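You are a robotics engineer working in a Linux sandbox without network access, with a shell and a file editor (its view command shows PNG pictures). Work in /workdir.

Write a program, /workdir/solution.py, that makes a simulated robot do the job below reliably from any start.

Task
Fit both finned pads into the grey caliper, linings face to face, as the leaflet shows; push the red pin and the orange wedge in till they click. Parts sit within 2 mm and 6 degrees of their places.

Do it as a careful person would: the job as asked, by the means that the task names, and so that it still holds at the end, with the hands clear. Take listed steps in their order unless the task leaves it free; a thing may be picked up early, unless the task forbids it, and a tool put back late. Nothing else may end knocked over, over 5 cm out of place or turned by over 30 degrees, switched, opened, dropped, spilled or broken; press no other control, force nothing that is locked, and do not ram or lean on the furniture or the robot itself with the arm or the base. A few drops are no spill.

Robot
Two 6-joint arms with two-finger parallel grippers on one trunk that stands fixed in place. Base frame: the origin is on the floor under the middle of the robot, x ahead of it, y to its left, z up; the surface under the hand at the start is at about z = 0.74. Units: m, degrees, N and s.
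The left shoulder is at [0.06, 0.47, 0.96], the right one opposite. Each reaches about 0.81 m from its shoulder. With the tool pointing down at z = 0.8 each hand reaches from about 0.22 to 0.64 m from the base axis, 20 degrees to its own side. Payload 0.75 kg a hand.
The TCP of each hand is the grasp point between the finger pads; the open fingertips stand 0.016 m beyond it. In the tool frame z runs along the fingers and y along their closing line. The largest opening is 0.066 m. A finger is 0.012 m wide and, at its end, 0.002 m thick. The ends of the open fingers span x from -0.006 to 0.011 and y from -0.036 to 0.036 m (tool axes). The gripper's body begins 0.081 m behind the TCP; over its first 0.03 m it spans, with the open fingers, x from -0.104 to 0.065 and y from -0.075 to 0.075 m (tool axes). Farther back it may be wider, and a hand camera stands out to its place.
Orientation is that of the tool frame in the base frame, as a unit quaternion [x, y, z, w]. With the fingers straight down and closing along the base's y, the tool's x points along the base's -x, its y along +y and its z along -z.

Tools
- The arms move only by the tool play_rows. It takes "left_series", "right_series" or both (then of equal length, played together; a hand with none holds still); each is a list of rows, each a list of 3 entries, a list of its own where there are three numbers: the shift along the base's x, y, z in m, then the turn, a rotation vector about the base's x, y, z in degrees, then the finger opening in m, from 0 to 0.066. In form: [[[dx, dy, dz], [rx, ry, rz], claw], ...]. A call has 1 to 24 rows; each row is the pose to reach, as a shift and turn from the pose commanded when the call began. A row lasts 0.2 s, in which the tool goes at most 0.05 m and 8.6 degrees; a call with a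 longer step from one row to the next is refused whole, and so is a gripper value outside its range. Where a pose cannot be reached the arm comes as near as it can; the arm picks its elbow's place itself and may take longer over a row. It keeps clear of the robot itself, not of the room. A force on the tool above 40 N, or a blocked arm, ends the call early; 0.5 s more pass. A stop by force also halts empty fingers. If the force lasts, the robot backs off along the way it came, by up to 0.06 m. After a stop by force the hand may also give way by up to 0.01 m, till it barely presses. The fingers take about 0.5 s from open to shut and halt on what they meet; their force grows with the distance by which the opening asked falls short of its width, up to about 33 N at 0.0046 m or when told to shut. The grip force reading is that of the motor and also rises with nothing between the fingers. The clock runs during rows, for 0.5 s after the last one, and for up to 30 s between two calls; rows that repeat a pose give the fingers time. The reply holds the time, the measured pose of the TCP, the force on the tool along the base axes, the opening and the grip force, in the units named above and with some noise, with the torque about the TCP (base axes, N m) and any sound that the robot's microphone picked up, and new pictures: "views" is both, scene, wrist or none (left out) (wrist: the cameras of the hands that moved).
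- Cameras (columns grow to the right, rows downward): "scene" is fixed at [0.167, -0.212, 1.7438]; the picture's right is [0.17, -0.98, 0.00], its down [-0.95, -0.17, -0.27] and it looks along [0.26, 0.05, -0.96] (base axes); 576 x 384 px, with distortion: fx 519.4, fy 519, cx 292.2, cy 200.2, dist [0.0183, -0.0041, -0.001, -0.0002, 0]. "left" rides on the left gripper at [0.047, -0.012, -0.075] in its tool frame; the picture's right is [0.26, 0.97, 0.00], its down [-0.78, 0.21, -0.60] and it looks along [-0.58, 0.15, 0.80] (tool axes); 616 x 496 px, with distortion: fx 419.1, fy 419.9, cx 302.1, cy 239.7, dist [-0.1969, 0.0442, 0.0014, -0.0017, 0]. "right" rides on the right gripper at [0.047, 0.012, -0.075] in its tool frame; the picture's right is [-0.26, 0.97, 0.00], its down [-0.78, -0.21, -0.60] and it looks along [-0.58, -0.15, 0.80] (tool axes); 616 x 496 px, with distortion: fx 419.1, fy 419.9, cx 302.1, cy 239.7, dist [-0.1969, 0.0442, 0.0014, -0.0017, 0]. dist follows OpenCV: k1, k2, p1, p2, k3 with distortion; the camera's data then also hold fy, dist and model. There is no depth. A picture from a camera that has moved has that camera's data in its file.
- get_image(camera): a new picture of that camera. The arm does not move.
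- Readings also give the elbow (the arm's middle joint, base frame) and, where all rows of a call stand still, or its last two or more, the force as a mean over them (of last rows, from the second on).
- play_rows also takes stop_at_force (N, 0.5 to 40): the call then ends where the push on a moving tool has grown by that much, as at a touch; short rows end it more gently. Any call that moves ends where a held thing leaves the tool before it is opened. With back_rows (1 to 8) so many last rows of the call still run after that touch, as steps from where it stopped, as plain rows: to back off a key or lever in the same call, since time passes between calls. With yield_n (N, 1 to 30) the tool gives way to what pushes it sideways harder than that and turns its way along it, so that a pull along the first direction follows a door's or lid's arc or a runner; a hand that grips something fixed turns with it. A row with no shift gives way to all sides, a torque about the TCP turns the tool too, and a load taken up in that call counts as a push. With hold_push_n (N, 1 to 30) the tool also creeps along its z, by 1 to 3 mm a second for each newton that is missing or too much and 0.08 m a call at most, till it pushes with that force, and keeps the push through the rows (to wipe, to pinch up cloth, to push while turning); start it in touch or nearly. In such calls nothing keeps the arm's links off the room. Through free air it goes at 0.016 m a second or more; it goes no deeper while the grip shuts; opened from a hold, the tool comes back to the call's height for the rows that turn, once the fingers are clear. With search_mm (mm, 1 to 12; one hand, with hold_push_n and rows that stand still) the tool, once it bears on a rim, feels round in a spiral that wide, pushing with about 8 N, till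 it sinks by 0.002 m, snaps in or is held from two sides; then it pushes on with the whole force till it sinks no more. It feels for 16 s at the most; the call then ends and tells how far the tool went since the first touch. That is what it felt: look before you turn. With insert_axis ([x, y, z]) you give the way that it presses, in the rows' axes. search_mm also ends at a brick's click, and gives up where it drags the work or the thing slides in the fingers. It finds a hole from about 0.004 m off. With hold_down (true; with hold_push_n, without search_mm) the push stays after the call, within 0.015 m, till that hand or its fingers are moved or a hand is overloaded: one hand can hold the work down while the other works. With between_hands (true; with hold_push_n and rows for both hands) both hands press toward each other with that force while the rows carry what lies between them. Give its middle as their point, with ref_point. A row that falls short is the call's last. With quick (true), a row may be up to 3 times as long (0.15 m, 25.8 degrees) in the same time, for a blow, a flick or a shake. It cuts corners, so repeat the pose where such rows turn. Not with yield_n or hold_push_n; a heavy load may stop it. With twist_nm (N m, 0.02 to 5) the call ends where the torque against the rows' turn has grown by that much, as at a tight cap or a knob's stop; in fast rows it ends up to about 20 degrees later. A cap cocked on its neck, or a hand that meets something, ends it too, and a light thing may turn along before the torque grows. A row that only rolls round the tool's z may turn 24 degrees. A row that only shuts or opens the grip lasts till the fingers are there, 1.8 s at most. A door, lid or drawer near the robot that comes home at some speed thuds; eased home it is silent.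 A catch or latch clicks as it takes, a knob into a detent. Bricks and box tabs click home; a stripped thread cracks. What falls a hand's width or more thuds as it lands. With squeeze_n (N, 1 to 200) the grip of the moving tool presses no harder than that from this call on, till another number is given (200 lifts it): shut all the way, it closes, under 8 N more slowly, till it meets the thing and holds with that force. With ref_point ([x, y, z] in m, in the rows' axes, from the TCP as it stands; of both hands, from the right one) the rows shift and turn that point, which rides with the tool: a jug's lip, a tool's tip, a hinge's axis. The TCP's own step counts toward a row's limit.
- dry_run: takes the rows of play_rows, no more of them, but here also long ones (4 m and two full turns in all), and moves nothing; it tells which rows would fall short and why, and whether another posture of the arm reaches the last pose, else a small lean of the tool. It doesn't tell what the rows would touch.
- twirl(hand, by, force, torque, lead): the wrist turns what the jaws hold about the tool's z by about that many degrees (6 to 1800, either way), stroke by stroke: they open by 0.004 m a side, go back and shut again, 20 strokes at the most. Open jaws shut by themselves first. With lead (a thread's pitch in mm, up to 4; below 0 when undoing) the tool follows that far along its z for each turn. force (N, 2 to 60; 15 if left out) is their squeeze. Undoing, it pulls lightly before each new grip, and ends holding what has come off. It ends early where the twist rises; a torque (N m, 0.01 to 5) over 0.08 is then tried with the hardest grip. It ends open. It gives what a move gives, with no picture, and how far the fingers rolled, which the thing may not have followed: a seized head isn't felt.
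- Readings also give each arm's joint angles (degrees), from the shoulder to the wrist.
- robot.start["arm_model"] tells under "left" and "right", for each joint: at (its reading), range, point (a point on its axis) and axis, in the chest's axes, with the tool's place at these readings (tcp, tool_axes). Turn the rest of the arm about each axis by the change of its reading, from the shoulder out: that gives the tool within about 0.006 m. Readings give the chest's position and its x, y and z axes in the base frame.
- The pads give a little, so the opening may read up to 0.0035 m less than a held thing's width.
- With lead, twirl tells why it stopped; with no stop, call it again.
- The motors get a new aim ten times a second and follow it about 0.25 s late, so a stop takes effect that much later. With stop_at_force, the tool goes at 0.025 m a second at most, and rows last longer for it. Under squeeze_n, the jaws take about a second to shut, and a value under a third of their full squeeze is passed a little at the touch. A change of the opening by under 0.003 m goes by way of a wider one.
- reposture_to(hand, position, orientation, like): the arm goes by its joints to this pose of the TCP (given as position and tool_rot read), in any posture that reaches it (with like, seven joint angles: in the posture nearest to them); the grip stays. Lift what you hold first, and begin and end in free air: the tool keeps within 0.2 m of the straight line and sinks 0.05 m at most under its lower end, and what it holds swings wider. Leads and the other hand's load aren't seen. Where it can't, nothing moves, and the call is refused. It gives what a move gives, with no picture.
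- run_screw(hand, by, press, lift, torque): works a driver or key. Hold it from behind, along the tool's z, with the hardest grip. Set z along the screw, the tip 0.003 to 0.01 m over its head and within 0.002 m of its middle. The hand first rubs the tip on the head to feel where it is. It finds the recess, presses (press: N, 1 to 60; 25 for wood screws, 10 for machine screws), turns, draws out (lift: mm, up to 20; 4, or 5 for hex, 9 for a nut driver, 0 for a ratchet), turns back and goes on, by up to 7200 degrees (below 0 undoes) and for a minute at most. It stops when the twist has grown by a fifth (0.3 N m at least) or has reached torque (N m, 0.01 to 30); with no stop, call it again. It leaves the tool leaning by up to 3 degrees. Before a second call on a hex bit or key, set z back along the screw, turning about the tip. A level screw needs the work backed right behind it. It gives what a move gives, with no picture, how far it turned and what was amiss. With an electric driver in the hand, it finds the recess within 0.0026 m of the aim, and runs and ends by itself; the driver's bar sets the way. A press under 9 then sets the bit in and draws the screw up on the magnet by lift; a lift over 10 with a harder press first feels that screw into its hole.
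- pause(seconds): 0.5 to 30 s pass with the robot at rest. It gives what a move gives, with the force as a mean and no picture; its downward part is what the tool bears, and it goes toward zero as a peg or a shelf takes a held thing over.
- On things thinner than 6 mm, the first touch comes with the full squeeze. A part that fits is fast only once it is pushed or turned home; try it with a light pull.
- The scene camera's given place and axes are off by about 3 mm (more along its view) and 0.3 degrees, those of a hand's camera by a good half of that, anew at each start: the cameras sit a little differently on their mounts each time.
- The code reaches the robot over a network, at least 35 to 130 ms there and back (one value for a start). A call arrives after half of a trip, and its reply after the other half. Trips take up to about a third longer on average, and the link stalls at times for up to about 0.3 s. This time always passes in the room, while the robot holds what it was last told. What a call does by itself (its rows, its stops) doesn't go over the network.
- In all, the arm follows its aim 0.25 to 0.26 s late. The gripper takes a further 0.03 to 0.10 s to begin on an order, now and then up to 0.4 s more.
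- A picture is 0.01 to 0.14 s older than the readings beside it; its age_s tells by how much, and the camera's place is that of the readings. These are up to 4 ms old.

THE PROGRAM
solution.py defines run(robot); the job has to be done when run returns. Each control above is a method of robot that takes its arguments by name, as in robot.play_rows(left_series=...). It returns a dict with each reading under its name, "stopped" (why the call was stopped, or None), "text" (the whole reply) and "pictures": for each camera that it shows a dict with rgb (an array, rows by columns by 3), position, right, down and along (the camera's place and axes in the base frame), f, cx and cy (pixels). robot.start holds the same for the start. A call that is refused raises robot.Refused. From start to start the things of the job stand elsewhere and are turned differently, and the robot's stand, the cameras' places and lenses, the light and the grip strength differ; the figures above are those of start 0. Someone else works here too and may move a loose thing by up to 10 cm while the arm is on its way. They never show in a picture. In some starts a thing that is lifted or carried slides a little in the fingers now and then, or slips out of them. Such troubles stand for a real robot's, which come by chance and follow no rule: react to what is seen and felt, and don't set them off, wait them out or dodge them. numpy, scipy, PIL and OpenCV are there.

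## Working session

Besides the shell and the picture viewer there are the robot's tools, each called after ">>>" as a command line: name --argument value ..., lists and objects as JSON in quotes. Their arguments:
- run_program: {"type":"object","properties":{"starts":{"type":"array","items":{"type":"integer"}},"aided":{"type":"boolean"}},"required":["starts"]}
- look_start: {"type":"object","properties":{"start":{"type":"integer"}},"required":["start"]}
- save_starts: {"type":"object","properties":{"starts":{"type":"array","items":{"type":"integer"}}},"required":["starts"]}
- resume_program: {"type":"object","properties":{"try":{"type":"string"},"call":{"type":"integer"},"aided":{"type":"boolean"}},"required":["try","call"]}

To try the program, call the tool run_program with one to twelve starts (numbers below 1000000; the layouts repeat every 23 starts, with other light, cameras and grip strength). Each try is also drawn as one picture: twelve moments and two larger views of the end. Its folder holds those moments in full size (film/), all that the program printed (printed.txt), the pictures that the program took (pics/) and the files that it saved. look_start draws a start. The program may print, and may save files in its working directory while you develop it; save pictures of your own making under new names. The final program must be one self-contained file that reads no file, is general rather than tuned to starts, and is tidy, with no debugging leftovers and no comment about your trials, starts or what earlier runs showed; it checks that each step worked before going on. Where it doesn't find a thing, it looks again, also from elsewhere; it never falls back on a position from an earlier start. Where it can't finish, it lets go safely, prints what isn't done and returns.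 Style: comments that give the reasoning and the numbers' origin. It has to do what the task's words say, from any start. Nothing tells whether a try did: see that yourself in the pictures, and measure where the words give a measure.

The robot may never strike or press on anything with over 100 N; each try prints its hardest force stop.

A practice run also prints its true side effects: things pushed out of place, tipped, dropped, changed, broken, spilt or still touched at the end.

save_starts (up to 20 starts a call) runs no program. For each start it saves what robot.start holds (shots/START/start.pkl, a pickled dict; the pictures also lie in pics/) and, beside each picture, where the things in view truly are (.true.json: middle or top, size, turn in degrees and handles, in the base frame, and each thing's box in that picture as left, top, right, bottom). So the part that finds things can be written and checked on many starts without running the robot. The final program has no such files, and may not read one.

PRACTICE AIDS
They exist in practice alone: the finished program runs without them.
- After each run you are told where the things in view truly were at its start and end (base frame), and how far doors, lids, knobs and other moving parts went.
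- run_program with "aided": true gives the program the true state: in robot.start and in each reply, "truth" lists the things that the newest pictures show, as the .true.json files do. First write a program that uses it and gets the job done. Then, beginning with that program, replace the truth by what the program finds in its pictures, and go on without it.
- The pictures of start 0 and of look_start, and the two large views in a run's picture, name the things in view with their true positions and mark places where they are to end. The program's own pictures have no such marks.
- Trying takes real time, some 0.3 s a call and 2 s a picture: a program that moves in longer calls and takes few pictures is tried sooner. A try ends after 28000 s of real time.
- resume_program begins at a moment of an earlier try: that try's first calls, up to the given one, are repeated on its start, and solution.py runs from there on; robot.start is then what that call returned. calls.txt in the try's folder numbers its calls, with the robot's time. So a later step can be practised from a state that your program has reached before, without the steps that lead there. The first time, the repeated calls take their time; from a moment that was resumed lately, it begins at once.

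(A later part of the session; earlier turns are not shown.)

```bash
cd /workdir && cat src/30_view.py src/40_belief.py
```

```text
# ---------------------------------------------------------------- seeing


class View:
    """One picture with its lens, its pose in the room and what blocks its sight."""

    def __init__(self, picture):
        rgb = balanced(np.asarray(picture["rgb"], np.float32))
        self.K = np.array([[picture["f"], 0, picture["cx"]],
                           [0, picture.get("fy", picture["f"]), picture["cy"]], [0, 0, 1]])
        self.dist = np.array(picture.get("dist", np.zeros(5)), float)
        u, _, vt = np.linalg.svd(np.array([picture[k] for k in ("right", "down", "along")]).T)
        self.at = pose(u @ vt, 1000 * np.asarray(picture["position"]))
        self.free = np.zeros(rgb.shape[:2], np.uint8)
        self.free[3:-3, 3:-3] = 1
        self.screens = []  # the other hand, as shapes and poses
        self.sought = {}  # what earlier searches found in it
        # Grain from the median step between neighbours: most of a picture is smooth.
        steps = np.abs(np.diff(rgb.mean(2)[::3], axis=1))
        self.grain = 0.6 + float(np.mean(steps[steps <= np.percentile(steps, 80)]))
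        self.smooth = cv2.GaussianBlur(rgb, (0, 0), 0.6)

    def pixels(self, points):
        """Pixels of points given in the camera's axes."""
        depth = np.maximum(points[:, 2], 1.0)
        x, y = np.clip(points[:, 0] / depth, -1.6, 1.6), np.clip(points[:, 1] / depth, -1.6, 1.6)
        k1, k2, p1, p2, k3 = self.dist
        r = x * x + y * y
        bend = 1 + r * (k1 + r * (k2 + r * k3))
        bent = np.c_[x * bend + 2 * p1 * x * y + p2 * (r + 2 * x * x),
                     y * bend + p1 * (r + 2 * y * y) + 2 * p2 * x * y]
        return bent * np.diag(self.K)[:2] + self.K[:2, 2]

    def project(self, points):
        return self.pixels(place(inv(self.at), np.atleast_2d(points)))

    def rays(self, pixels):
        flat = cv2.undistortPointsIter(np.asarray(pixels, float).reshape(-1, 1, 2), self.K, self.dist,
                                       None, None, (cv2.TERM_CRITERIA_COUNT, 20, 0))[:, 0]
        return np.c_[flat, np.ones(len(flat))] @ self.at[:3, :3].T

    def on_level(self, pixels, z):
        rays = self.rays(pixels)
        return self.at[:3, 3] + rays * ((z - self.at[2, 3]) / np.minimum(rays[:, 2:], -1e-3))

    def block(self, solids, T, margin):
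        """Leave out what these solids, at pose T, cover, and so many pixels round it."""
        cover = np.zeros_like(self.free)
        for points, _ in solids:
            cv2.fillConvexPoly(cover, cv2.convexHull(self.project(place(T, points)).round().astype(np.int32)), 1)
        self.free[cv2.dilate(cover, cv2.getStructuringElement(cv2.MORPH_ELLIPSE, (2 * margin + 1,) * 2)) > 0] = 0

    def edge_maps(self):
        """For each tone and 16 outward directions: how clear an edge lies near, at half size."""
        small = cv2.GaussianBlur(self.smooth, (0, 0), 0.8)[::2, ::2]
        light = np.log(small.mean(2) + 30)
        slopes = [np.dstack([cv2.Sobel(image, cv2.CV_32F, *order) for order in ((1, 0), (0, 1))]) / 4
                  for image in (light, 2.5 * warmth(small))]
        maps = np.zeros((5, 16, *light.shape), np.float32)
        for k in range(16):
            for tone, slope, sign in ((DARK, slopes[0], 1), (WARM, slopes[1], -1)):
                size = np.linalg.norm(slope, axis=2) + 1e-6
                facing = np.clip(sign * slope @ rz(22.5 * k)[:2, 0] / size, 0, 1) ** 8
                clear = (facing * size / (size + 0.15) * self.free[::2, ::2]).astype(np.float32)
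                maps[tone, k] = cv2.GaussianBlur(cv2.dilate(clear, np.ones((2, 2))), (0, 0), 0.7)
        maps[BRIGHT] = np.roll(maps[DARK], 8, 0)
        maps[PLAIN] = maps[GREY] = np.max([maps[DARK], maps[BRIGHT], maps[WARM], np.roll(maps[WARM], 8, 0)], 0)
        # Print and clutter answer to every direction, which says nothing about a shape.
        for family in maps:
            family -= cv2.GaussianBlur(family.mean(0), (0, 0), 3)
        return np.array([np.rint(120 * family).astype(np.int8) for family in maps])  # spares memory

    def way_to_warm(self):
        """How many pixels each pixel lies from a warm one."""
        return cv2.distanceTransform(np.uint8(warmth(self.smooth) < 0.13), cv2.DIST_L2, 3)

    @staticmethod
    def read(image, pixels):
        u, v = np.round(pixels).astype(int).T
        return image[np.clip(v, 0, len(image) - 1), np.clip(u, 0, image.shape[1] - 1)]

    def is_free(self, pixels):
        return self.read(self.free, pixels) > 0

    def colours(self, pixels):
        pixels = np.asarray(pixels, np.float32)
        grid = pixels.reshape(len(pixels), -1, 2)
        found = cv2.remap(self.smooth, grid[..., 0], grid[..., 1], cv2.INTER_CUBIC,
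                          borderMode=cv2.BORDER_REPLICATE)
        return np.maximum(found, 0).reshape(*pixels.shape[:-1], 3)


def balanced(rgb):
    """The picture without its colour cast: bench and paper, its commonest pale colour, are neutral."""
    lit = rgb[::4, ::4].reshape(-1, 3)
    lit = np.log(lit[(lit.min(1) > 50) & (lit.max(1) < 250)])
    tints, cast = lit - lit[:, 1:2], np.zeros(3)
    for width in (0.15, 0.1, 0.07, 0.05):
        near = np.exp(-0.5 * np.sum((tints - cast) ** 2, 1) / width ** 2)
        cast = near @ tints / (near.sum() + 20)
    return rgb * np.exp(-np.clip(cast, -0.15, 0.15)).astype(np.float32)


def warmth(rgb):
    return (rgb[..., 0] - 0.6 * rgb[..., 1] - 0.4 * rgb[..., 2]) / (rgb[..., 0] + 25)


class Outline:
    """Where a view should show the edges of a shape at pose T; a sketch has few marks, blocked or not."""

    def __init__(self, view, shape, T, others=(), sketch=False):
        self.view = view
        eye = view.at[:3, 3]
        index, rim = shape.edges_seen(place(inv(T), eye), 110 if sketch else 2000)
        points = place(T, shape.points[index])
        pixels = view.project(points)
        run = view.project(place(T, shape.points[index] + 0.1 * shape.along[index])) - pixels
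        scale = view.K[0, 0] / np.maximum(np.linalg.norm(points - eye, axis=1), 1)
        keep = (sketch | view.is_free(pixels)) & (np.linalg.norm(run, axis=1) > 0.025 * scale)
        for other, at in [] if sketch else [*others, *view.screens]:
            keep[keep] = ~other.hides(place(inv(at), points[keep]), place(inv(at), eye))
        self.index, self.points, self.pixels = index[keep], points[keep], pixels[keep]
        self.run = unit(run[keep])
        outward, slit = ((shape.n1 + shape.n2)[self.index] @ T[:3, :3].T), shape.slit[self.index] @ T[:3, :3].T
        # A slit that is looked into aslant is darker than its brinks.
        sight = unit(eye - self.points)
        brink = slit.any(1) & (np.sum((outward - slit) * sight, 1) > 0)
        outward[brink] = slit[brink]
        across = self.run[:, ::-1] * [1, -1]
        side = np.sum((view.project(self.points + 0.05 * outward) - self.pixels) * across, 1)
        self.across = across * np.where(side < 0, -1, 1)[:, None]
        self.tone = np.where(rim[keep] & ~brink, shape.tone[self.index], PLAIN)
        self.tone[brink & (np.abs(np.sum(slit * sight, 1)) > 0.2)] = BRIGHT
        # Foreshortened edges crowd their marks, which then count for less.
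        weight = np.minimum(np.linalg.norm(run, axis=1) * 10 / scale, 1)
        self.weight, self.hidden = weight[keep], float(weight[~keep].sum())
        self.origin = T[:3, 3]

    def slopes(self):
        """Pixels that each mark moves across its edge for each entry of a nudge."""
        push = np.stack([np.sum((self.view.project(self.points + 0.1 * axis) - self.pixels)
                                * self.across, 1) * 10 for axis in (X, Y, Z)], 1)
        return np.c_[push, np.radians(np.cross(self.points - self.origin, push))]

    def edges_near(self, reach, count=4):
        """Offsets across the outline (pixels) and clarity (0..1) of the picture's edges."""
        steps = np.arange(-reach - 2, reach + 2.1, 0.5)
        grid = (self.pixels[:, None, None] + self.across[:, None, None] * steps[:, None, None]
                + self.run[:, None, None] * np.array([-1.5, 0, 1.5])[:, None])
        strip = self.view.colours(grid)
        line = strip.mean(2)
        inner, outer = line[:, :-3], line[:, 3:]
        step = np.sqrt(np.mean((outer - inner) ** 2, 2))
        slant = np.sqrt(np.mean((strip[:, :, 2] - strip[:, :, 0]) ** 2, 2))
        slant = (slant[:, 1:-2] + slant[:, 2:-1]) / 2
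        clear = np.maximum(step - 0.6 * slant - 0.5 * self.view.grain, 0)
        clear = clear / (clear + 1.5 * self.view.grain + 0.025 * (inner + outer).mean(2))
        lighter, warmer, tone = inner.sum(2) > outer.sum(2), warmth(inner) > warmth(outer), self.tone[:, None]
        clear[((tone == DARK) & lighter) | ((tone == BRIGHT) & ~lighter) | ((tone == WARM) & ~warmer)] *= 0.2
        before, peak, after = step[:, :-2], step[:, 1:-1], step[:, 2:]
        clear = clear[:, 1:-1] * ((peak > before) & (peak >= after))
        top = np.clip(0.5 * (after - before) / np.maximum(2 * peak - before - after, 1e-6), -0.5, 0.5)
        offsets = steps[2:-3] + 0.25 + 0.5 * top
        best = np.argsort(-clear, axis=1)[:, :count]
        return np.take_along_axis(offsets, best, 1), np.take_along_axis(clear, best, 1)

    def support(self, slack=0.8):
        """How well each mark lies on an edge of the picture, 0..1."""
        if not len(self.index):
            return np.zeros(0)
        offsets, clear = self.edges_near(2)
        return (clear * np.exp(-0.5 * (offsets / slack) ** 2)).max(1)


def paint(view, shape, T, others):
    """How far the faces in sight are warm where they should be and nowhere else, 0..1."""
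    wanted = np.isin(shape.spot_tone, (WARM, GREY, DARK))
    points, tones, eye = place(T, shape.spots[wanted]), shape.spot_tone[wanted], view.at[:3, 3]
    seen = view.is_free(view.project(points))
    for other, at in [(shape, T), *others, *view.screens]:
        seen[seen] = ~other.hides(place(inv(at), points[seen]), place(inv(at), eye))
    if not seen.any():
        return 0.0
    warm = np.clip((warmth(view.colours(view.project(points[seen]))) - 0.12) / 0.1, 0, 1)
    right = np.where(tones[seen] == WARM, warm, 1 - warm)
    facing = np.sum(shape.spot_normal[wanted][seen] @ T[:3, :3].T * unit(eye - points[seen]), 1) ** 2
    shares = [facing * (tones[seen] == tone) for tone in set(tones)]
    worst = min((share @ right + 3) / (share.sum() + 4) for share in shares)
    # Blur spoils up to a quarter of the spots, those near edges.
    return float(min(worst / 0.75, 1))


class Fit:
    """A shape's pose, drawn from a guess onto the edges in a view.

    Each mark is shared among the edges near it, and the tolerance shrinks from the reach
    (pixels) to half a pixel, so that clutter lets go as the true edges take hold."""

    def __init__(self, view, shape, guess, doubt, reach=6, others=(), start=None):
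        T = guess if start is None else start
        self.firm = self.prior = np.linalg.inv(doubt)
        for span in [r for r in (16, 10, 6) if r <= reach] + [3, 2]:
            outline = Outline(view, shape, T, others)
            if not len(outline.index):
                break
            J, (offsets, clear) = outline.slopes(), outline.edges_near(span)
            step, drift = np.zeros(6), gap(T, guess)
            for slack in np.geomspace(span / 2, max(span / 5, 0.5), 8):
                miss = offsets - (J @ step)[:, None]
                share = clear ** 2 * np.exp(-0.5 * (miss / slack) ** 2)
                share *= outline.weight[:, None] / (share.sum(1, keepdims=True) + 0.15)
                # Neighbouring marks err alike: about four of them make one measurement.
                trust = 0.25 / slack ** 2
                self.firm = self.prior + trust * (J.T * share.sum(1)) @ J
                step = np.linalg.solve(self.firm, trust * J.T @ (share * offsets).sum(1) - self.prior @ drift)
            T = nudged(T, step)
        outline = Outline(view, shape, T, others)
        support = float(outline.support() @ outline.weight)
        self.view, self.at, self.count = view, T, float(outline.weight.sum())
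        self.score = paint(view, shape, T, others) * support / (self.count + 5)
        # Between rival poses, one that shows little of the shape proves little.
        self.merit = self.score * self.count / (self.count + 0.3 * outline.hidden + 5)


def fits_near(view, shape, guess, doubt, others, starts=()):
    """Fits begun at the guess and, where it is vague, to both sides of it."""
    outline = Outline(view, shape, guess, others)
    if len(outline.index) < 15:
        return []
    root = np.linalg.cholesky(doubt)
    _, sways, ways = np.linalg.svd(outline.slopes() @ root / np.sqrt(len(outline.index)), full_matrices=False)
    starts = [guess, *starts] + [nudged(guess, sign * root @ way) for way in ways[sways > 4] for sign in (0.8, -0.8)]
    fits = [Fit(view, shape, guess, doubt, 1.5 * norm(sways) + 2, others, start) for start in starts]
    # Clutter within a long reach can drag a fit away from a guess that was right.
    return fits + [Fit(view, shape, guess, doubt, reach, others) for reach in (3, 6) if norm(sways) > reach]


def seek(view, shape, stances, low, high, count):
    """The likeliest poses of a shape that stands in one of the stances, anywhere in an area."""
    maps, tile, found = view.edge_maps, 50, []
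    pitch = 2.5 * (view.at[2, 3] - BENCH) / view.K[0, 0]
    grid = np.array(list(itertools.product(np.arange(-tile / 2, tile / 2, pitch) + pitch / 2, repeat=2)), np.float32)
    # Only places near something warm come into question, except for the caliper, which is all but grey.
    leash = np.inf if shape is CALIPER else 8 + min(map(norm, shape.spots[shape.spot_tone == WARM] - shape.middle))
    level = BENCH + place(stances[0], shape.middle)[2]
    for spot in itertools.product(*[np.arange(a + tile / 2, b + tile / 2, tile) for a, b in zip(low, high)]):
        middles = view.project(np.c_[grid + spot, np.full(len(grid), level)])
        steps = grid[view.is_free(middles) & (view.read(view.way_to_warm, middles) * pitch / 2.5 < leash)]
        if not len(steps):
            continue
        for stance in stances:
            T = shift([*spot, BENCH]) @ stance
            outline = Outline(view, shape, T, sketch=True)
            points, pixels, across = outline.points, outline.pixels, outline.across
            drift = np.stack([view.project(points + axis) - pixels for axis in (X, Y)]).astype(np.float32)
            u, v = (np.clip((pixels[:, k] + steps @ drift[..., k]) / 2 + 1, 0, maps.shape[3 - k] - 1).astype(int)
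                    for k in (0, 1))
            way = np.round(np.arctan2(across[:, 1], across[:, 0]) * 8 / np.pi).astype(int) % 16
            weight = outline.weight * np.where(outline.tone == PLAIN, 1, 2)
            scores = maps[outline.tone, way, v, u] @ weight / weight.sum()
            found.append((scores.max(), shift([*steps[scores.argmax()], 0]) @ T))
    best = []
    for score, T in sorted(found, key=lambda item: -item[0]):
        if len(best) == count:
            break
        if all(np.abs(place(T - other, shape.corners)).max() > 12 for _, other in best):
            best.append((score, T))
    return best


# ---------------------------------------------------------------- what is known, and how well


class Unknown:
    """Six numbers of the filter: a pose, or one value for each joint."""

    def __init__(self, value, first):
        self.value, self.rows = value, slice(first, first + 6)

    def moved(self, step):
        return nudged(self.value, step) if self.value.ndim == 2 else self.value + step


class Belief:
    """One Kalman filter over the arms' errors and the things' poses.

    Every picture of a thing that stands still thus also calibrates the arm that took it."""

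    def __init__(self):
        self.unknowns, self.doubt = [], np.zeros((0, 0))

    def add(self, value, doubt):
        self.unknowns.append(Unknown(value, len(self.doubt)))
        self.doubt = block_diag(self.doubt, doubt)
        return self.unknowns[-1]

    def loosen(self, unknown, doubt):
        self.doubt[unknown.rows, unknown.rows] += doubt

    def reset(self, unknown, value):
        unknown.value = value
        self.doubt[unknown.rows] = self.doubt[:, unknown.rows] = 0

    def expect(self, function, unknowns):
        """A pose that depends on these unknowns, and its slopes by all numbers of the filter."""
        value, slopes = function(), np.zeros((6, len(self.doubt)))
        for unknown in unknowns:
            kept = unknown.value
            for k, step in enumerate(0.01 * np.eye(6)):
                unknown.value = unknown.moved(step)
                slopes[:, unknown.rows.start + k] = gap(function(), value) / 0.01
                unknown.value = kept
        return value, slopes

    def learn(self, function, unknowns, fit, floor):
        """Take in what a fit adds to its prior. Repeated, since first errors reach ten degrees."""
        noise = np.linalg.inv(fit.firm - fit.prior + 1e-5 * np.eye(6))
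        held_back = noise @ fit.prior @ gap(fit.at, function())
        values, step = [unknown.value for unknown in self.unknowns], np.zeros(len(self.doubt))
        for _ in range(3):
            expected, slopes = self.expect(function, unknowns)
            total = slopes @ self.doubt @ slopes.T + floor + noise
            gain = np.linalg.solve(total, slopes @ self.doubt).T
            step = gain @ (gap(fit.at, expected) + held_back + slopes @ step)
            for unknown, value in zip(self.unknowns, values):
                unknown.value = value
                unknown.value = unknown.moved(step[unknown.rows])
        self.doubt -= gain @ total @ gain.T
        self.doubt = (self.doubt + self.doubt.T) / 2
```

```bash
cd /workdir && cat src/50_arm.py src/60_sight.py
```

```text
# ---------------------------------------------------------------- the arms
# Links and joint ranges are those of robot.start["arm_model"].

UPPER_ARM, FOREARM, WRIST = np.array([60.0, 0, 300]), 300.0, 199.7
# A few degrees inside the ranges, and clear of the straight elbow (11.3) and straight wrist (0).
JOINTS_LOW = np.array([-100, -60, 27, -130, 12, -171])
JOINTS_HIGH = np.array([100, 66, 160, 130, 122, 171])
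STIFFNESS = np.array([140, 265, 227, 78, 37, 10])  # N m a radian: torque readings over the joints' lag
WIDE = 66.0
# The robot cuts a move short where these balls round a hand meet its own body, whose front edge
# lies at this x and z from a shoulder; both are mapped with dry_run.
BALLS = np.array([(3, 23, -2), (3, -23, -2), (0, 30, -47), (0, -30, -47), (0, 54, -86), (0, -54, -86),
                  (-87, 0, -114), (2, 0, -154), (54, 0, -80)])
RADII = np.array([27, 27, 42, 42, 33, 33, 33, 45, 15]) + 8  # the map is good to 8 mm
BEAM = np.array([110, -131])


class Trouble(Exception):
    """A step did not go as planned."""


class Stopped(Trouble):
    """The robot ended a move early."""


def links(q):
    """The joints' axes, points on them and the tool's pose, all from the shoulder."""
    upper = rz(q[0]) @ ry(q[1])
    fore = upper @ ry(q[2])
    rolled = fore @ rz(q[3])
    hand = rolled @ ry(q[4]) @ rz(q[5])
    elbow = upper @ UPPER_ARM
    wrist = elbow + FOREARM * fore[:, 2]
    axes = np.array([Z, upper[:, 1], upper[:, 1], fore[:, 2], rolled[:, 1], hand[:, 2]])
    return axes, np.array([0 * Z, 0 * Z, elbow, wrist, wrist, wrist]), pose(hand, wrist + WRIST * hand[:, 2])


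def forward(q):
    return links(q)[2]


def jacobian(q):
    axes, points, tool = links(q)
    return np.c_[np.radians(np.cross(axes, tool[:3, 3] - points)), axes].T


def backward(T):
    """Joint angles for a tool pose, elbow up; out of reach, the arm points at it."""
    wrist, upper = T[:3, 3] - WRIST * T[:3, 2], norm(UPPER_ARM)
    bend = np.arccos(np.clip((wrist @ wrist - upper ** 2 - FOREARM ** 2) / (2 * upper * FOREARM), -1, 1))
    lean = np.arctan2(norm(wrist[:2]), wrist[2]) - np.arctan2(FOREARM * np.sin(bend), upper + FOREARM * np.cos(bend))
    crank = np.arctan2(UPPER_ARM[0], UPPER_ARM[2])
    M = (rz(heading(wrist)) @ ry(np.degrees(lean + bend))).T @ T[:3, :3]
    return np.r_[heading(wrist), np.degrees([lean - crank, bend + crank, np.arctan2(M[1, 2], M[0, 2]),
                                             np.arccos(np.clip(M[2, 2], -1, 1)), np.arctan2(M[2, 1], -M[2, 0])])]


def dead_band(q):
    """Middle and half width of the range of command less angle in which each joint sticks.

    Fitted to resting readings; both grow with the lever on which the hand's weight acts."""
    axes, points, tool = links(q)
    lever = np.cross(place(tool, [0, 0, -100]) - points, axes)[:, 2] / 100
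    return (np.array([0, 0.3, -0.38, 0, 0, 0]) - lever * [0, 0.354, 0, 0.57, 0.36, 0],
            np.array([0.12, 0.19, 0.36, 0.11, 0.16, 0.15]) + np.abs(lever) * [0, 0.185, 0, 0, 0, 0])


def yielding(q, force):
    """By how much the commands must lead the joints for the tool to push with this force."""
    return np.degrees(np.degrees(force @ jacobian(q)[:3]) / 1000 / STIFFNESS)


def allowed(q, grace=0.01):
    """Whether a posture lies within the joints' ranges and off the beam across the robot's front."""
    if np.abs(q - np.clip(q, JOINTS_LOW, JOINTS_HIGH)).max() > grace:
        return False
    beyond = np.maximum(place(forward(q), BALLS)[:, ::2] - BEAM, 0)
    return np.all(np.hypot(*beyond.T) > RADII - grace)


def hands_clear(A, B):
    """Whether the robot lets its two hands stand at these poses."""
    return np.all(np.linalg.norm(place(A, BALLS)[:, None] - place(B, BALLS), axis=2) > RADII[:, None] + RADII - 16)


def between(q, goal, mm, degrees):
    """Postures from q (left out) to the goal, with the tool's steps no longer than this."""
    tools = [forward(q + (goal - q) * t) for t in np.linspace(0, 1, 7)]
    steps = np.array([gap(a, b) for a, b in zip(tools, tools[1:])]).reshape(-1, 2, 3)
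    count = int(6 * (np.linalg.norm(steps, axis=2) / [mm, degrees]).max()) + 1
    return [q + (goal - q) * (k + 1) / count for k in range(count)]


def hand_bodies(T, opening):
    fingers = [(FINGER, T @ np.diag([1, side, 1, 1]) @ shift([0, opening / 2, 0])) for side in (1, -1)]
    return fingers + [(HAND, T)]


class Arm:
    """An arm whose true pose is reckoned from its readings and whose friction is allowed for."""

    def __init__(self, robot, name, belief, sounds):
        self.robot, self.name, self.belief, self.sounds = robot, name, belief, sounds
        self.side = 1 if name == "left" else -1
        self.shoulder = np.array([60.0, 470 * self.side, 960])
        # The tool lies off its reading as if each joint, the wrist's above all, had a false
        # zero and the shoulder stood a little elsewhere; the slack takes up the small rest.
        self.base = belief.add(shift(self.shoulder), spread((5, 4, 1.5), 0.2))
        self.zeros = belief.add(np.zeros(6), spread((0.5, 0.25, 0.3), (2.5, 2, 2.5)))
        self.slack = belief.add(pose(), spread(0.25, 0.08))
        self.unknowns = [self.base, self.zeros, self.slack]
        self.mount = pose(rz(90 - 14.87 * self.side) @ rx(-36.7) @ ry(-0.07 * self.side), [47, -12.3 * self.side, -75.4])
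        self.opening, self.squeeze = WIDE, 200
        self.lag = np.zeros((2, 6))  # what the dead band's lower and upper edge have proved to be off
        self.failed = []  # postures at which a step went wrong
        self.other = None
        self._read(robot.start)
        self.command = self.last_seen = self.q
        # High over its own side of the bench, out of the other arm's way.
        self.parked = self.nearest(pose(ry(180), [300, 340 * self.side, 1030]))

    def _read(self, reply):
        q = np.array(reply[self.name + "_joint angles"])[[0, 1, 3, 4, 5, 6]]
        q *= [-self.side, 1, 1, -self.side, 1, -self.side]
        read = pose(Rotation.from_quat(reply[self.name + "_tool_rot"]).as_matrix(),
                    1000 * np.array(reply[self.name + "_position"]) - self.shoulder)
        # Angles and pose are both rounded; together they tell more than either.
        rows = np.vstack([jacobian(q), 1.5 * np.eye(6)])
        self.q = q + np.linalg.lstsq(rows, np.r_[gap(read, forward(q)), np.zeros(6)], rcond=None)[0]
        self.width = 1000 * reply[self.name + "_width"]

    def _note(self, reply):
        self._read(reply)
        self.other._read(reply)
        for heard in re.findall("heard:.*", reply["text"]):
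            self.sounds += re.findall("click|snap|pop", heard)

    def tool(self, q):
        return self.base.value @ forward(q + self.zeros.value) @ self.slack.value

    @property
    def at(self):
        return self.tool(self.q)

    @property
    def bodies(self):
        return hand_bodies(self.at, self.width)

    def angles(self, T):
        """The readings at which the tool truly is at T."""
        return backward(inv(self.base.value) @ T @ inv(self.slack.value)) - self.zeros.value

    def nearest(self, T):
        return np.clip(self.angles(T), JOINTS_LOW, JOINTS_HIGH)

    def solve(self, T):
        q = self.angles(T)
        return q if allowed(q) else None

    def strain(self, q):
        """How awkward a posture is: near a straight elbow or wrist, the end of a joint or an earlier failure."""
        low, high = np.array([-90, -50, 58, -115, 25, -160]), np.array([90, 60, 150, 115, 108, 160])
        failures = sum(max(2 - norm(q - failed) / 8, 0) for failed in self.failed)
        return norm((q - np.clip(q, low, high)) / 10) ** 2 + failures

    def cost(self, T):
        q = self.solve(T)
        return np.inf if q is None else self.strain(q)

    def _play(self, commands, **options):
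        """Send joint commands as rows of at most 50 mm and 8.6 degrees, under half a turn to a call."""
        commands = [c for a, b in zip([self.command] + commands, commands) for c in between(a, b, 45, 8)]
        while commands:
            batch, commands = commands[:21], commands[21:]
            steps = [gap(forward(c), forward(self.command)) for c in batch]
            rows = [[(s[:3] / 1000).tolist(), s[3:].tolist(), self.opening / 1000] for s in steps]
            try:
                reply = self.robot.play_rows(**{self.name + "_series": rows}, squeeze_n=self.squeeze, **options)
            except self.robot.Refused as refusal:
                raise Trouble(f"a move of the {self.name} arm was refused: {refusal}")
            self._note(reply)
            self.command = batch[-1]
            if reply["stopped"] or "out of reach" in reply["text"]:
                self.assign(self._aim(self.q, 0))
                raise Stopped(str(reply["stopped"] or f"the {self.name} arm fell short").split(";")[0])
        return reply

    def assign(self, command):
        """Rows count from a command that no reading shows; a move to a given pose makes it known."""
        T = shift(self.shoulder) @ forward(command)
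        try:
            reply = self.robot.reposture_to(hand=self.name, position=(T[:3, 3] / 1000).tolist(),
                                            orientation=Rotation.from_matrix(T[:3, :3]).as_quat().tolist())
            self._note(reply)
            self.command = self.q if reply["stopped"] else command
        except self.robot.Refused:
            self.command = self.q  # off by no more than the lag, which the next moves correct

    def _aim(self, q, way):
        """The command that takes each joint to q going this way (-1..1); 0 holds it at rest."""
        middle, half = dead_band(q)
        return q + middle + way * half + (self.lag[0] * (1 - way) + self.lag[1] * (1 + way)) / 2

    def follow(self, path, force=None):
        """Go through these postures, pushing with a force; with none, what is missed corrects the lag."""
        before = self.q
        least = 0.1 / np.maximum(np.linalg.norm(jacobian(before)[:3], axis=0), 1)
        needed = np.abs(np.array(path) - before).max(0) > least
        path = [np.where(needed, q, before) for q in path]
        ways = np.sign(np.diff([before] + path, axis=0))
        # Crossing the dead bands first makes the joints set off together.
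        taut = ways[0] * np.maximum(1 - 0.25 / dead_band(before)[1], 0)
        steps = [(before, taut)] * 2 + [*zip(path, ways), (path[-1], ways[-1])]
        self._play([self._aim(q, way) + (0 if force is None else yielding(q, force)) for q, way in steps])
        miss = (path[-1] - self.q) * needed
        if force is None:
            self.lag += np.clip(miss, -0.5, 0.5) * [0.3 - 0.06 * ways[-1], 0.3 + 0.06 * ways[-1]]

    def line(self, T, pace, solve):
        """Postures along the straight way to T, so many mm apart."""
        step = gap(T, self.at)
        count = int(max(norm(step[:3]), 2 * norm(step[3:])) / pace) + 1
        return [solve(nudged(self.at, step * (k + 1) / count)) for k in range(count)]

    def glide(self, T, pace=6, force=None):
        """Go straight to T; such corrections may use up most of the margins that plans keep."""
        path = self.line(T, pace, self.angles)
        if not all(allowed(q, 3) for q in path):
            raise Trouble(f"the {self.name} arm does not reach {T[:3, 3].round()}")
        self.follow(path, force)

    def settle(self, T, within=0.8):
        """Go to T and correct until the readings agree; each move lands about 0.5 mm astray."""
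        for _ in range(7):
            miss = gap(T, self.at)
            if norm(miss[:3] / within) < 1 and norm(miss[3:]) < 1:
                break
            self.glide(T, min(norm(miss) / 2.5, 6))

    def rest(self, rows=1, **options):
        """Hold still with the commands in the middle of the dead bands, where nothing creeps."""
        return self._play([self._aim(self.q, 0)] * rows, **options)

    def grip(self, opening, squeeze=200):
        self.opening, self.squeeze = opening, squeeze
        self.rest(3)

    def camera(self, q):
        return self.tool(q) @ self.mount

    def picture(self):
        view = View(self.rest(views="wrist")["pictures"][self.name])
        view.arm, view.q, view.width = self, self.q, self.width
        view.screens = self.other.bodies
        return view

    def take_up(self, view):
        """Make a view ready for the filter; the farther the arm has gone, the newer its slack."""
        view.at = self.camera(view.q)
        view.block(finger_solids(view.width), self.tool(view.q), 4)
        moved = min(np.abs(view.q - self.last_seen).max() / 20, 1)
        self.belief.loosen(self.slack, spread(0.13, 0.035) * moved)
        self.last_seen = view.q
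        return view

    def find_mount(self, views):
        """The camera sits a few mm off its nominal place; the open fingers in its pictures tell how."""
        fingers = Shape([(place(inv(self.mount), points), tone) for points, tone in finger_solids(WIDE)[:2]], 1.0)
        steps = []
        for view in views:
            view.at = pose()
            fits = fits_near(view, fingers, pose(), spread(2.5, 0.15), [])
            steps.append(gap(max(fits, key=lambda fit: fit.merit).at, pose()))
        self.mount = self.mount @ inv(nudged(pose(), np.median(steps, axis=0)))


# ---------------------------------------------------------------- the things and their places


class Thing:
    """Something whose pose the filter keeps, in the room or in the axes of what holds it."""

    def __init__(self, name, shape, stances, blur, belief):
        self.name, self.shape, self.stances, self.belief = name, shape, stances, belief
        self.blur = blur  # by what share its size in a picture may deceive
        self.unknown = belief.add(pose(), spread(1, 1))
        self.holder, self.grip, self.known, self.lost = None, None, False, False

    @property
    def at(self):
        return (self.holder.at if self.holder else pose()) @ self.unknown.value

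    @property
    def middle(self):
        return place(self.at, self.shape.middle)

    @property
    def unknowns(self):
        return [self.unknown] + (self.holder.unknowns if self.holder else [])

    def doubt(self, T, shifts, turns, pivot=None):
        """Covariance of pose T with turns about the thing's own axes; a round pin has no roll to tell."""
        turns = np.multiply(turns, [1, 0.01 if self.shape is PIN else 1, 1])
        return about(spread(shifts, turns, T), T, self.shape.middle if pivot is None else pivot)

    def put(self, T, shifts, turns, holder=None, pivot=None):
        """Begin afresh at pose T in the room."""
        self.holder, self.known, self.lost = holder, True, False
        self.belief.reset(self.unknown, inv(holder.at) @ T if holder else T)
        self.loosen(shifts, turns, pivot)

    def loosen(self, shifts, turns, pivot=None):
        """It may have moved by about so much; the shifts go along its holder's axes."""
        self.belief.loosen(self.unknown, self.doubt(self.unknown.value, shifts, turns, pivot))


class Sight:
    """Finds and tracks the things in the hand cameras' pictures."""

    # Share of a shape's edges that must show. True fits reach 0.35 to 0.7, false ones 0.25.
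    SURE = 0.3
    FAINT = 0.21  # the same where few poses come into question, as in the caliper: false ones reach 0.18

    def __init__(self, belief):
        self.belief = belief
        self.caliper = Thing("caliper", CALIPER, stances(CALIPER, [0], range(-18, 19, 6)), 0.003, belief)
        self.leaflet = Thing("leaflet", LEAFLET, [], 0, belief)
        self.pad_board = Thing("pad board", PAD_BOARD, stances(PAD_BOARD, [0], range(0, 360, 6)), 0.006, belief)
        self.pin_board = Thing("pin board", PIN_BOARD, stances(PIN_BOARD, [0], range(0, 360, 6)), 0.006, belief)
        # A loose pad lies on its fins and its lower edge, or on its lining.
        self.pads = [Thing("pad", PAD, stances(PAD, (76, -96), range(0, 360, 12)), 0.006, belief) for _ in range(2)]
        self.pin = Thing("pin", PIN, stances(PIN, [-3], range(0, 360, 8)), 0.03, belief)
        # The wedge looks alike on either face, so the two share the yaws between them.
        faces = stances(WEDGE, [88.5], range(0, 360, 20)) + stances(WEDGE, [-88.5], range(10, 360, 20))
        self.wedge = Thing("wedge", WEDGE, faces, 0.008, belief)
        self.boards, self.parts = [self.pin_board, self.pad_board], [*self.pads, self.pin, self.wedge]
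        self.things = [self.caliper, self.leaflet, *self.boards, *self.parts]

    def others(self, thing):
        return [(t.shape, t.at) for t in self.things if t.known and t is not thing]

    def see(self, view, thing, starts=()):
        """Fit a thing in a view and learn from it. Gives the fit, or None if it isn't there."""
        arm = view.arm
        view.at = arm.camera(view.q)
        unknowns = list(dict.fromkeys(arm.unknowns + thing.unknowns))

        def apparent():
            return view.at @ inv(arm.camera(view.q)) @ thing.at

        def floor(blur):
            """However sharp the picture, lens and model err by a tenth of a millimetre across the
            line of sight, and by more in what only sizes tell: distance and slant."""
            sight = thing.middle - view.at[:3, 3]
            across = np.eye(3) - np.outer(unit(sight), unit(sight))
            sizes = block_diag(np.outer(sight, sight) * blur ** 2, across * np.degrees(2 * blur - 0.004) ** 2)
            return about(spread(0.1, np.degrees(0.15 / thing.shape.size)) + sizes, expected, thing.shape.middle)

        expected, slopes = self.belief.expect(apparent, unknowns)
        doubt = slopes @ self.belief.doubt @ slopes.T + floor(min(thing.blur, 0.006))
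        least, fits = self.FAINT if thing.holder is self.caliper else self.SURE, []

        def worth(fit):
            step = gap(fit.at, expected)
            return fit.merit / (1 + step @ np.linalg.solve(doubt, step) / 12 ** 2) * (fit.score >= least)

        for width in (2, 5):
            if all(fit.score < 1.4 * self.SURE for fit in fits):
                fits += fits_near(view, thing.shape, expected, width ** 2 * doubt, self.others(thing), starts)
        fit = max(fits, key=worth, default=None)
        if fit is None or fit.score < least:
            return None
        self.belief.learn(apparent, unknowns, fit, floor(thing.blur))
        view.at = arm.camera(view.q)
        return fit

    def candidates(self, view, thing, low, high, height=0):
        """Fits of a thing in any of its stances within an area, the best first."""
        small = thing in self.parts  # these may lie on or lean against the rest
        doubts = (6, 12) if small else (8, (2, 2, 4))
        key = thing.shape, *low, *high, height
        if key not in view.sought:
            raised = [shift(height * Z) @ T for T in thing.stances]
            view.sought[key] = seek(view, thing.shape, raised, low, high, 8 if small else 3)
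        fits = [Fit(view, thing.shape, T, thing.doubt(T, *doubts), 6, self.others(thing)) for _, T in view.sought[key]]
        return sorted(fits, key=lambda fit: -fit.merit)

    def resting(self, thing, fit):
        """Depth is what a picture tells worst: slide a fit along the line of sight till it lies on something."""
        sight = unit(place(fit.at, thing.shape.middle) - fit.view.at[:3, 3])
        grounds = [(SURROUNDINGS[0], self.caliper.at)] + self.others(thing)
        depth = -8.0
        for _ in range(8):
            depth += min(apart(thing.shape, shift(depth * sight) @ fit.at, *ground, 3) for ground in grounds)
        return shift(np.clip(depth, -8, 8) * sight) @ fit.at

    def find_leaflet(self, views):
        """Its foot is the line behind the caliper along which the bench gives way to white paper."""
        along, best = np.arange(-400, 401, 10), 0
        for yaw, x in itertools.product(range(-20, 21), range(55, 190, 2)):
            T = self.caliper.at @ pose(rz(yaw), [x, 0, 0])
            step = np.zeros(len(along))
            for view in views:
                bench, paper = (view.project(place(T, np.c_[along * 0 + dx, along, along * 0])) for dx in (-3, 3))
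                rise = np.log((view.colours(paper).sum(1) + 30) / (view.colours(bench).sum(1) + 30))
                step = np.maximum(step, np.minimum(rise, 0.3) * view.is_free(bench) * view.is_free(paper))
            sums = np.convolve(step, np.ones(42), "same")
            if sums.max() > best:
                best = sums.max()
                self.leaflet.put(T @ shift([0, along[sums.argmax()], 0]), 3, 1)
```

```bash
cd /workdir && cat src/65_cell.py src/68_search.py
```

```text
# ---------------------------------------------------------------- getting about


def ranked(options, extra):
    """The feasible (cost, ...) options, best first; extra(...) adds the costs that are slow to reckon."""
    heap = sorted((cost, k, False) for k, (cost, *_) in enumerate(options))
    while heap and heap[0][0] < np.inf:
        cost, k, complete = heapq.heappop(heap)
        if complete:
            yield cost, *options[k][1:]
        else:
            heapq.heappush(heap, (cost + extra(*options[k][1:]), k, True))


def cheapest(options, extra):
    """The best option, empty if there is none, and its cost."""
    cost, *best = next(ranked(options, extra), [np.inf])
    return best, cost


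class Cell(Sight):
    """Both arms among the things: takes pictures, and moves one arm at a time without touching."""

    def __init__(self, robot):
        super().__init__(Belief())
        self.sounds = []  # a catch snaps or clicks as it takes, and pops as it lets go
        self.arms = right, left = [Arm(robot, name, self.belief, self.sounds) for name in ("right", "left")]
        right.other, left.other = left, right
        self.errand = None  # the arm that was last sent somewhere, and its posture there

    @contextlib.contextmanager
    def trying(self):
        """Report a trouble and go on; the next try then prefers another posture."""
        self.errand = None
        try:
            yield
        except Trouble as trouble:
            print(f"Trouble: {trouble}.")
            if self.errand:
                self.errand[0].failed.append(self.errand[1])

    def obstacles(self, but=None):
        """Shapes and poses of all that stands in the way, the bench first."""
        things = [(t.shape, t.at) for t in self.things if t.known and t is not but and t.holder not in self.arms]
        return [(shape, self.caliper.at) for shape in SURROUNDINGS if self.caliper.known] + things

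    def load(self, arm):
        return next((part for part in self.parts if part.holder is arm), None)

    @staticmethod
    def room(T, opening, obstacles, enough, load=None):
        """How near a hand at T comes to anything, up to enough; its body keeps 5 mm more."""
        for shape, at in hand_bodies(T, opening) + ([(load.shape, T @ load.unknown.value)] if load else []):
            spare = 5 * (shape is HAND)
            for other, there in obstacles:
                enough = apart(shape, at, other, there, enough + spare) - spare
                if enough < 0:
                    return enough
        return enough

    def travel(self, arm, goal):
        """Go to a posture, directly or round what is in the way. An idle other arm parks first."""
        other = arm.other
        if goal is not arm.parked and not self.load(other) and np.abs(other.q - other.parked).max() > 8:
            self.travel(other, other.parked)
        self.errand = arm, goal
        route = self.route(arm, goal)
        if not route:
            raise Trouble(f"there is no free way for the {arm.name} arm")
        arm.follow([np.array(b) for a, b in zip(route, route[1:]) if a != b] or [goal])

    def route(self, arm, goal):
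        """Postures from the present one to the goal: out of the one place, across, and into the other."""
        obstacles, load = self.obstacles() + arm.other.bodies, self.load(arm)

        def room(q):
            return self.room(arm.tool(q), max(arm.width, arm.opening), obstacles, 20, load)

        def height(q):
            return place(arm.tool(q), [TIPS, *HAND.corners])[:, 2].min() - BENCH

        def shortfall(q):
            """The arm cuts corners and sags by some mm, and loose things, up to 67 mm tall, may have
            been moved: only near its ends should a way be tight or low."""
            gone = arm.tool(q)[:3, 3] - ends
            far, aside, free = np.linalg.norm(gone, axis=1), np.linalg.norm(gone[:, :2], axis=1), room(q)
            refused = far.min() > 25 and not (allowed(q) and hands_clear(arm.tool(q), arm.other.at))
            if refused or free < min(6, *(tightest + far / 20)):
                return np.inf
            return max(min(20, *(tightest + far / 5)) - free, (min(75, *(lowest + aside / 2)) - height(q)) / 4, 0)

        @functools.cache
        def risk(a, b):
            way, worst = between(np.array(a), np.array(b), 15, 8), 0
            for q in way[::3] + way[1::3] + way[2::3]:
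                if worst < np.inf:
                    worst = max(worst, shortfall(q))
            return worst

        def risks(*route):
            legs = list(zip(route, route[1:]))
            outer = risk(*legs[0]) + risk(*legs[-1])
            return outer if outer == np.inf else 20 * (outer + sum(risk(*leg) for leg in legs[1:-1]))

        def exits(q):
            T = arm.tool(q)
            steps = [up * Z for up in (40, 90, 150)]
            steps += [70 * way + up * Z for way in (-T[:3, 2], -X, Y, -Y) for up in (20, 90)]
            return [tuple(q)] + [tuple(arm.nearest(shift(step) @ T)) for step in steps]

        ends = np.array([arm.tool(q)[:3, 3] for q in (arm.q, goal)])
        tightest, lowest = np.transpose([(min(room(q), 10) - 1, height(q) - 10) for q in (arm.q, goal)])
        routes = [(tuple(arm.q), out, *via, back, tuple(goal))
                  for out, via, back in itertools.product(exits(arm.q), ([], [tuple(arm.parked)]), exits(goal))]
        return cheapest([(sum(map(norm, np.diff(route, axis=0))), *route) for route in routes], risks)[0]

    def look(self, arm, q):
        arm.opening = WIDE
        self.travel(arm, q)
        return arm.take_up(arm.picture())

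    def look_at(self, thing, distance, arms, earlier=(), side=None, busy=()):
        """A picture that shows much of a thing: from that side, or from above but unlike earlier ones.

        The other hand is about to work at the busy poses."""
        point, spots, options = thing.middle, place(thing.at, thing.shape.points[::10]), []
        faces = unit(1 / (thing.shape.high - thing.shape.low))  # how large it looks along its three axes
        tilts = [np.eye(3)] + [turn(tilt * rz(way) @ X) for tilt in (18, 36, 52, 66, 78) for way in range(0, 360, 20)]
        for arm, tilt, roll, back in itertools.product(arms, tilts, range(0, 360, 30), (0, 35, 75) if busy else (0,)):
            # The point is to lie 12 degrees above the picture's middle, clear of the fingers.
            camera = pose(tilt @ rz(roll) @ rx(180), point) @ pose(rx(-12), -(distance + back) * Z)
            q = arm.solve(camera @ inv(arm.mount))
            if q is not None:
                edge_on = 6 * max(0.5 - np.abs(tilt[:, 2] @ thing.at[:3, :3]) @ faces, 0)
                aside = angle(tilt[:, 2], Z) / 40 + edge_on if side is None else (angle(tilt[:, 2], side) / 20) ** 2
                alike = sum(max(0, 45 - angle(tilt[:, 2], view.at[:3, 3] - point)) / 15
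                            + max(0, 90 - norm(q - view.q)) / 45 for view in earlier)
                options.append((arm.strain(q) / 2 + aside + norm(q - arm.q) / 200 + alike + back / 35, arm, q))

        def hindrance(arm, q):
            hand = arm.other.bodies if busy else []
            if not all(hands_clear(arm.tool(q), T) for T in busy) or self.room(arm.tool(q), WIDE, self.obstacles() + hand, 25) < 25:
                return np.inf
            eye = arm.camera(q)[:3, 3]
            return 6 * np.any([shape.hides(place(inv(at), spots), place(inv(at), eye))
                               for shape, at in [(SURROUNDINGS[0], self.caliper.at)] + self.others(thing) + hand], 0).mean()

        best, _ = cheapest(options, hindrance)
        if not best:
            raise Trouble(f"no hand gets a view of the {thing.name}")
        return self.look(*best)

    def see_fixtures(self, view, near):
        """Learn from the caliper and the boards near a point; a board that should show and doesn't is lost."""
        for fixture, reach in ((self.caliper, 170), (self.pin_board, 110), (self.pad_board, 110)):
            outline = Outline(view, fixture.shape, fixture.at, self.others(fixture))
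            if fixture.known and norm(fixture.middle - near) < reach and outline.weight.sum() > 0.35 * outline.hidden:
                if fixture is self.caliper:
                    self.see(view, fixture)
                else:
                    fixture.loosen((0.5, 0.5, 0), (0, 0, 0.3))
                    fixture.lost = not self.see(view, fixture)

    def watch(self, arm, thing, view=None):
        """A picture from where the hand is; learns from what stands near, and then from the thing."""
        view = view or arm.take_up(arm.picture())
        self.see_fixtures(view, thing.middle)
        fit = self.see(view, thing)
        if not fit and thing.holder is arm.other:  # it may have swung far in the fingers
            thing.put(arm.other.at @ inv(thing.grip.tool), (2, 0.5, 2), (10, 3, 3), arm.other, thing.grip.point)
            fit = self.see(view, thing)
        return fit
# ---------------------------------------------------------------- finding things


class Search(Cell):
    """Looks over the bench for the caliper, the boards and the loose parts."""

    def __init__(self, robot):
        super().__init__(robot)
        self.rounds = 0
        self.empty = []  # spots at which a close look showed nothing

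    def overviews(self, arm):
        """Postures that show the bench's whole depth on an arm's side from 360 mm, each round others."""
        x, dy, slant = [(420, 0, 14), (450, -40, 24), (385, 35, 6)][self.rounds % 3]
        for y in np.add((290, 170, 50) if arm.side > 0 else (-230, -130, -30), dy):
            across = rx(-arm.side * max(230 - arm.side * y, 0) / 13)  # spares the elbow its full stretch
            camera = pose(across @ ry(-slant) @ rz(90) @ rx(180), [x, y, BENCH]) @ shift(-360 * Z)
            yield arm.nearest(camera @ inv(arm.mount))

    def survey(self):
        """Look over the bench with both hands and find all that isn't fitted yet."""
        views = []
        for arm in self.arms:
            arm.opening, own = WIDE, []
            for q in self.overviews(arm):
                self.travel(arm, q)
                own.append(arm.picture())
            if not self.caliper.known:
                arm.find_mount(own)
            views += [arm.take_up(view) for view in own]
        self.rounds += 1
        loose = [thing for thing in (*self.boards, self.wedge, self.pin, *self.pads) if not thing.holder]
        if not self.caliper.known:
            views += self.calibrate(views)
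        elif not all(thing.known for thing in loose):
            views += self.round_caliper((250, 250))
        for view in views:
            view.at = view.arm.camera(view.q)
        self.find_leaflet(views[:6])
        for thing in loose:
            thing.known = False
        for thing in loose:
            if thing in self.boards:
                self.find_board(thing, views[:6])
            elif not self.find_on_board(thing, views):
                self.find_loose(thing, views)

    def calibrate(self, views):
        """Find the caliper and let both arms learn their errors from it."""
        fits = [fit for view in views for fit in self.candidates(view, self.caliper, (380, -220), (580, 230))[:1]]
        fits = sorted([fit for fit in fits if fit.merit > self.SURE], key=lambda fit: -fit.merit)
        if not fits:
            raise Trouble("the caliper is not to be seen")
        seen = [(fit.view, inv(fit.view.at) @ fit.at) for fit in fits]
        # It is bolted flat to the bench, which gives the arms their level and height.
        T = fits[0].at
        self.caliper.put(pose(rz(heading(T[:, 0])), [*T[:2, 3], BENCH]), (25, 25, 1.5), (0.15, 0.15, 6), pivot=0 * Z)
        for view, T in seen:
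            self.see(view, self.caliper, [view.arm.camera(view.q) @ T])
        return self.round_caliper((330, 270, 270))

    def round_caliper(self, distances):
        """Pictures of the caliper from all sides, which also show what lies in its shadow."""
        views, spot = [], self.caliper.at[:2, 3]
        for arm, distance in itertools.product(self.arms[::-1], distances):
            view = self.look_at(self.caliper, distance, [arm], [view for view in views if view.arm is arm])
            views.append(view)
            if not self.see(view, self.caliper):
                self.see(view, self.caliper, [fit.at for fit in self.candidates(view, self.caliper, spot - 75, spot + 75)])
        return views

    def anywhere(self, thing, views):
        """Fits of a thing between the bench's edge, the leaflet and the neighbouring jobs."""
        spot = self.caliper.at[:2, 3]
        return [fit for view in views for fit in self.candidates(view, thing, spot - [250, 340], spot + [150, 360])]

    def find_board(self, board, views):
        fit = max(self.anywhere(board, views), key=lambda fit: fit.merit)
        board.put(pose(rz(heading(fit.at[:, 0])), [*fit.at[:2, 3], BENCH]), (4, 4, 0.3), (0.2, 0.2, 2))
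        board.known = bool(self.see(fit.view, board))

    def find_on_board(self, part, views):
        """Whether the pin lies on the two rests of its board, or the wedge stands in its holder."""
        homes = {PIN: ([-35, -21, 26], (2, 2, 0.5), 2), WEDGE: ([35, 0, 12], 0.7, (3, 2, 2))}
        if part.shape in homes and self.pin_board.known:
            spot, *doubts = homes[part.shape]
            part.put(self.pin_board.at @ shift(spot), *doubts)
            views = sorted(views, key=lambda view: -Outline(view, part.shape, part.at, self.others(part)).weight.sum())
            part.known = self.weight(part, part.at) > 0.5 and any(self.see(view, part) for view in views[:3])
        return part.known

    def weight(self, part, T):
        return 0.6 ** sum(norm(place(T, part.shape.middle) - spot) < 15 for spot in self.empty)

    def find_loose(self, part, views):
        """Its likeliest place on the bench or on top of the caliper; a close look has the last word."""
        spot = self.caliper.at[:2, 3]
        fits = self.anywhere(part, views)
        fits += [fit for view in views[6:] for fit in self.candidates(view, part, spot - 25, spot + 25, 102)]
        taken = [other.middle for other in self.parts if other.known and other.shape is part.shape]
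        fits = [fit for fit in fits if all(norm((place(fit.at, part.shape.middle) - spot)[:2]) > 18 for spot in taken)]
        fit = max(fits, key=lambda fit: fit.merit * self.weight(part, fit.at))
        if fit.merit > self.SURE / 2:
            part.put(self.resting(part, fit), (2, 2, 0.7), 8)

    def inspect(self, part):
        """Two close pictures from different sides; of the poses that either suggests, both must agree on one."""
        views, spot, height = [], part.middle[:2], 102 * (part.middle[2] > BENCH + 70)
        for _ in range(2):
            views.append(self.look_at(part, 190, self.arms, views))
            self.see_fixtures(views[-1], part.middle)
        guesses = [part.at] + [self.resting(part, fit) for view in views
                               for fit in self.candidates(view, part, spot - 25, spot + 25, height)[:3]]
        rated = []
        for T in guesses:
            first = Fit(views[0], part.shape, T, part.doubt(T, 2, 4), 6, self.others(part))
            doubt = 4 * np.linalg.inv(first.firm) + spread(1, 0.5)
            second = Fit(views[1], part.shape, first.at, doubt, 6, self.others(part))
            rated.append(((first.merit + second.merit) / 2, second.at))
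        merit, T = max(rated, key=lambda item: item[0])
        if merit < 0.8 * self.SURE:
            self.empty.append(part.middle)
            part.known = False
            return False
        part.put(T, 1.5, 3)
        for view in views:
            self.see(view, part)
        return True
```

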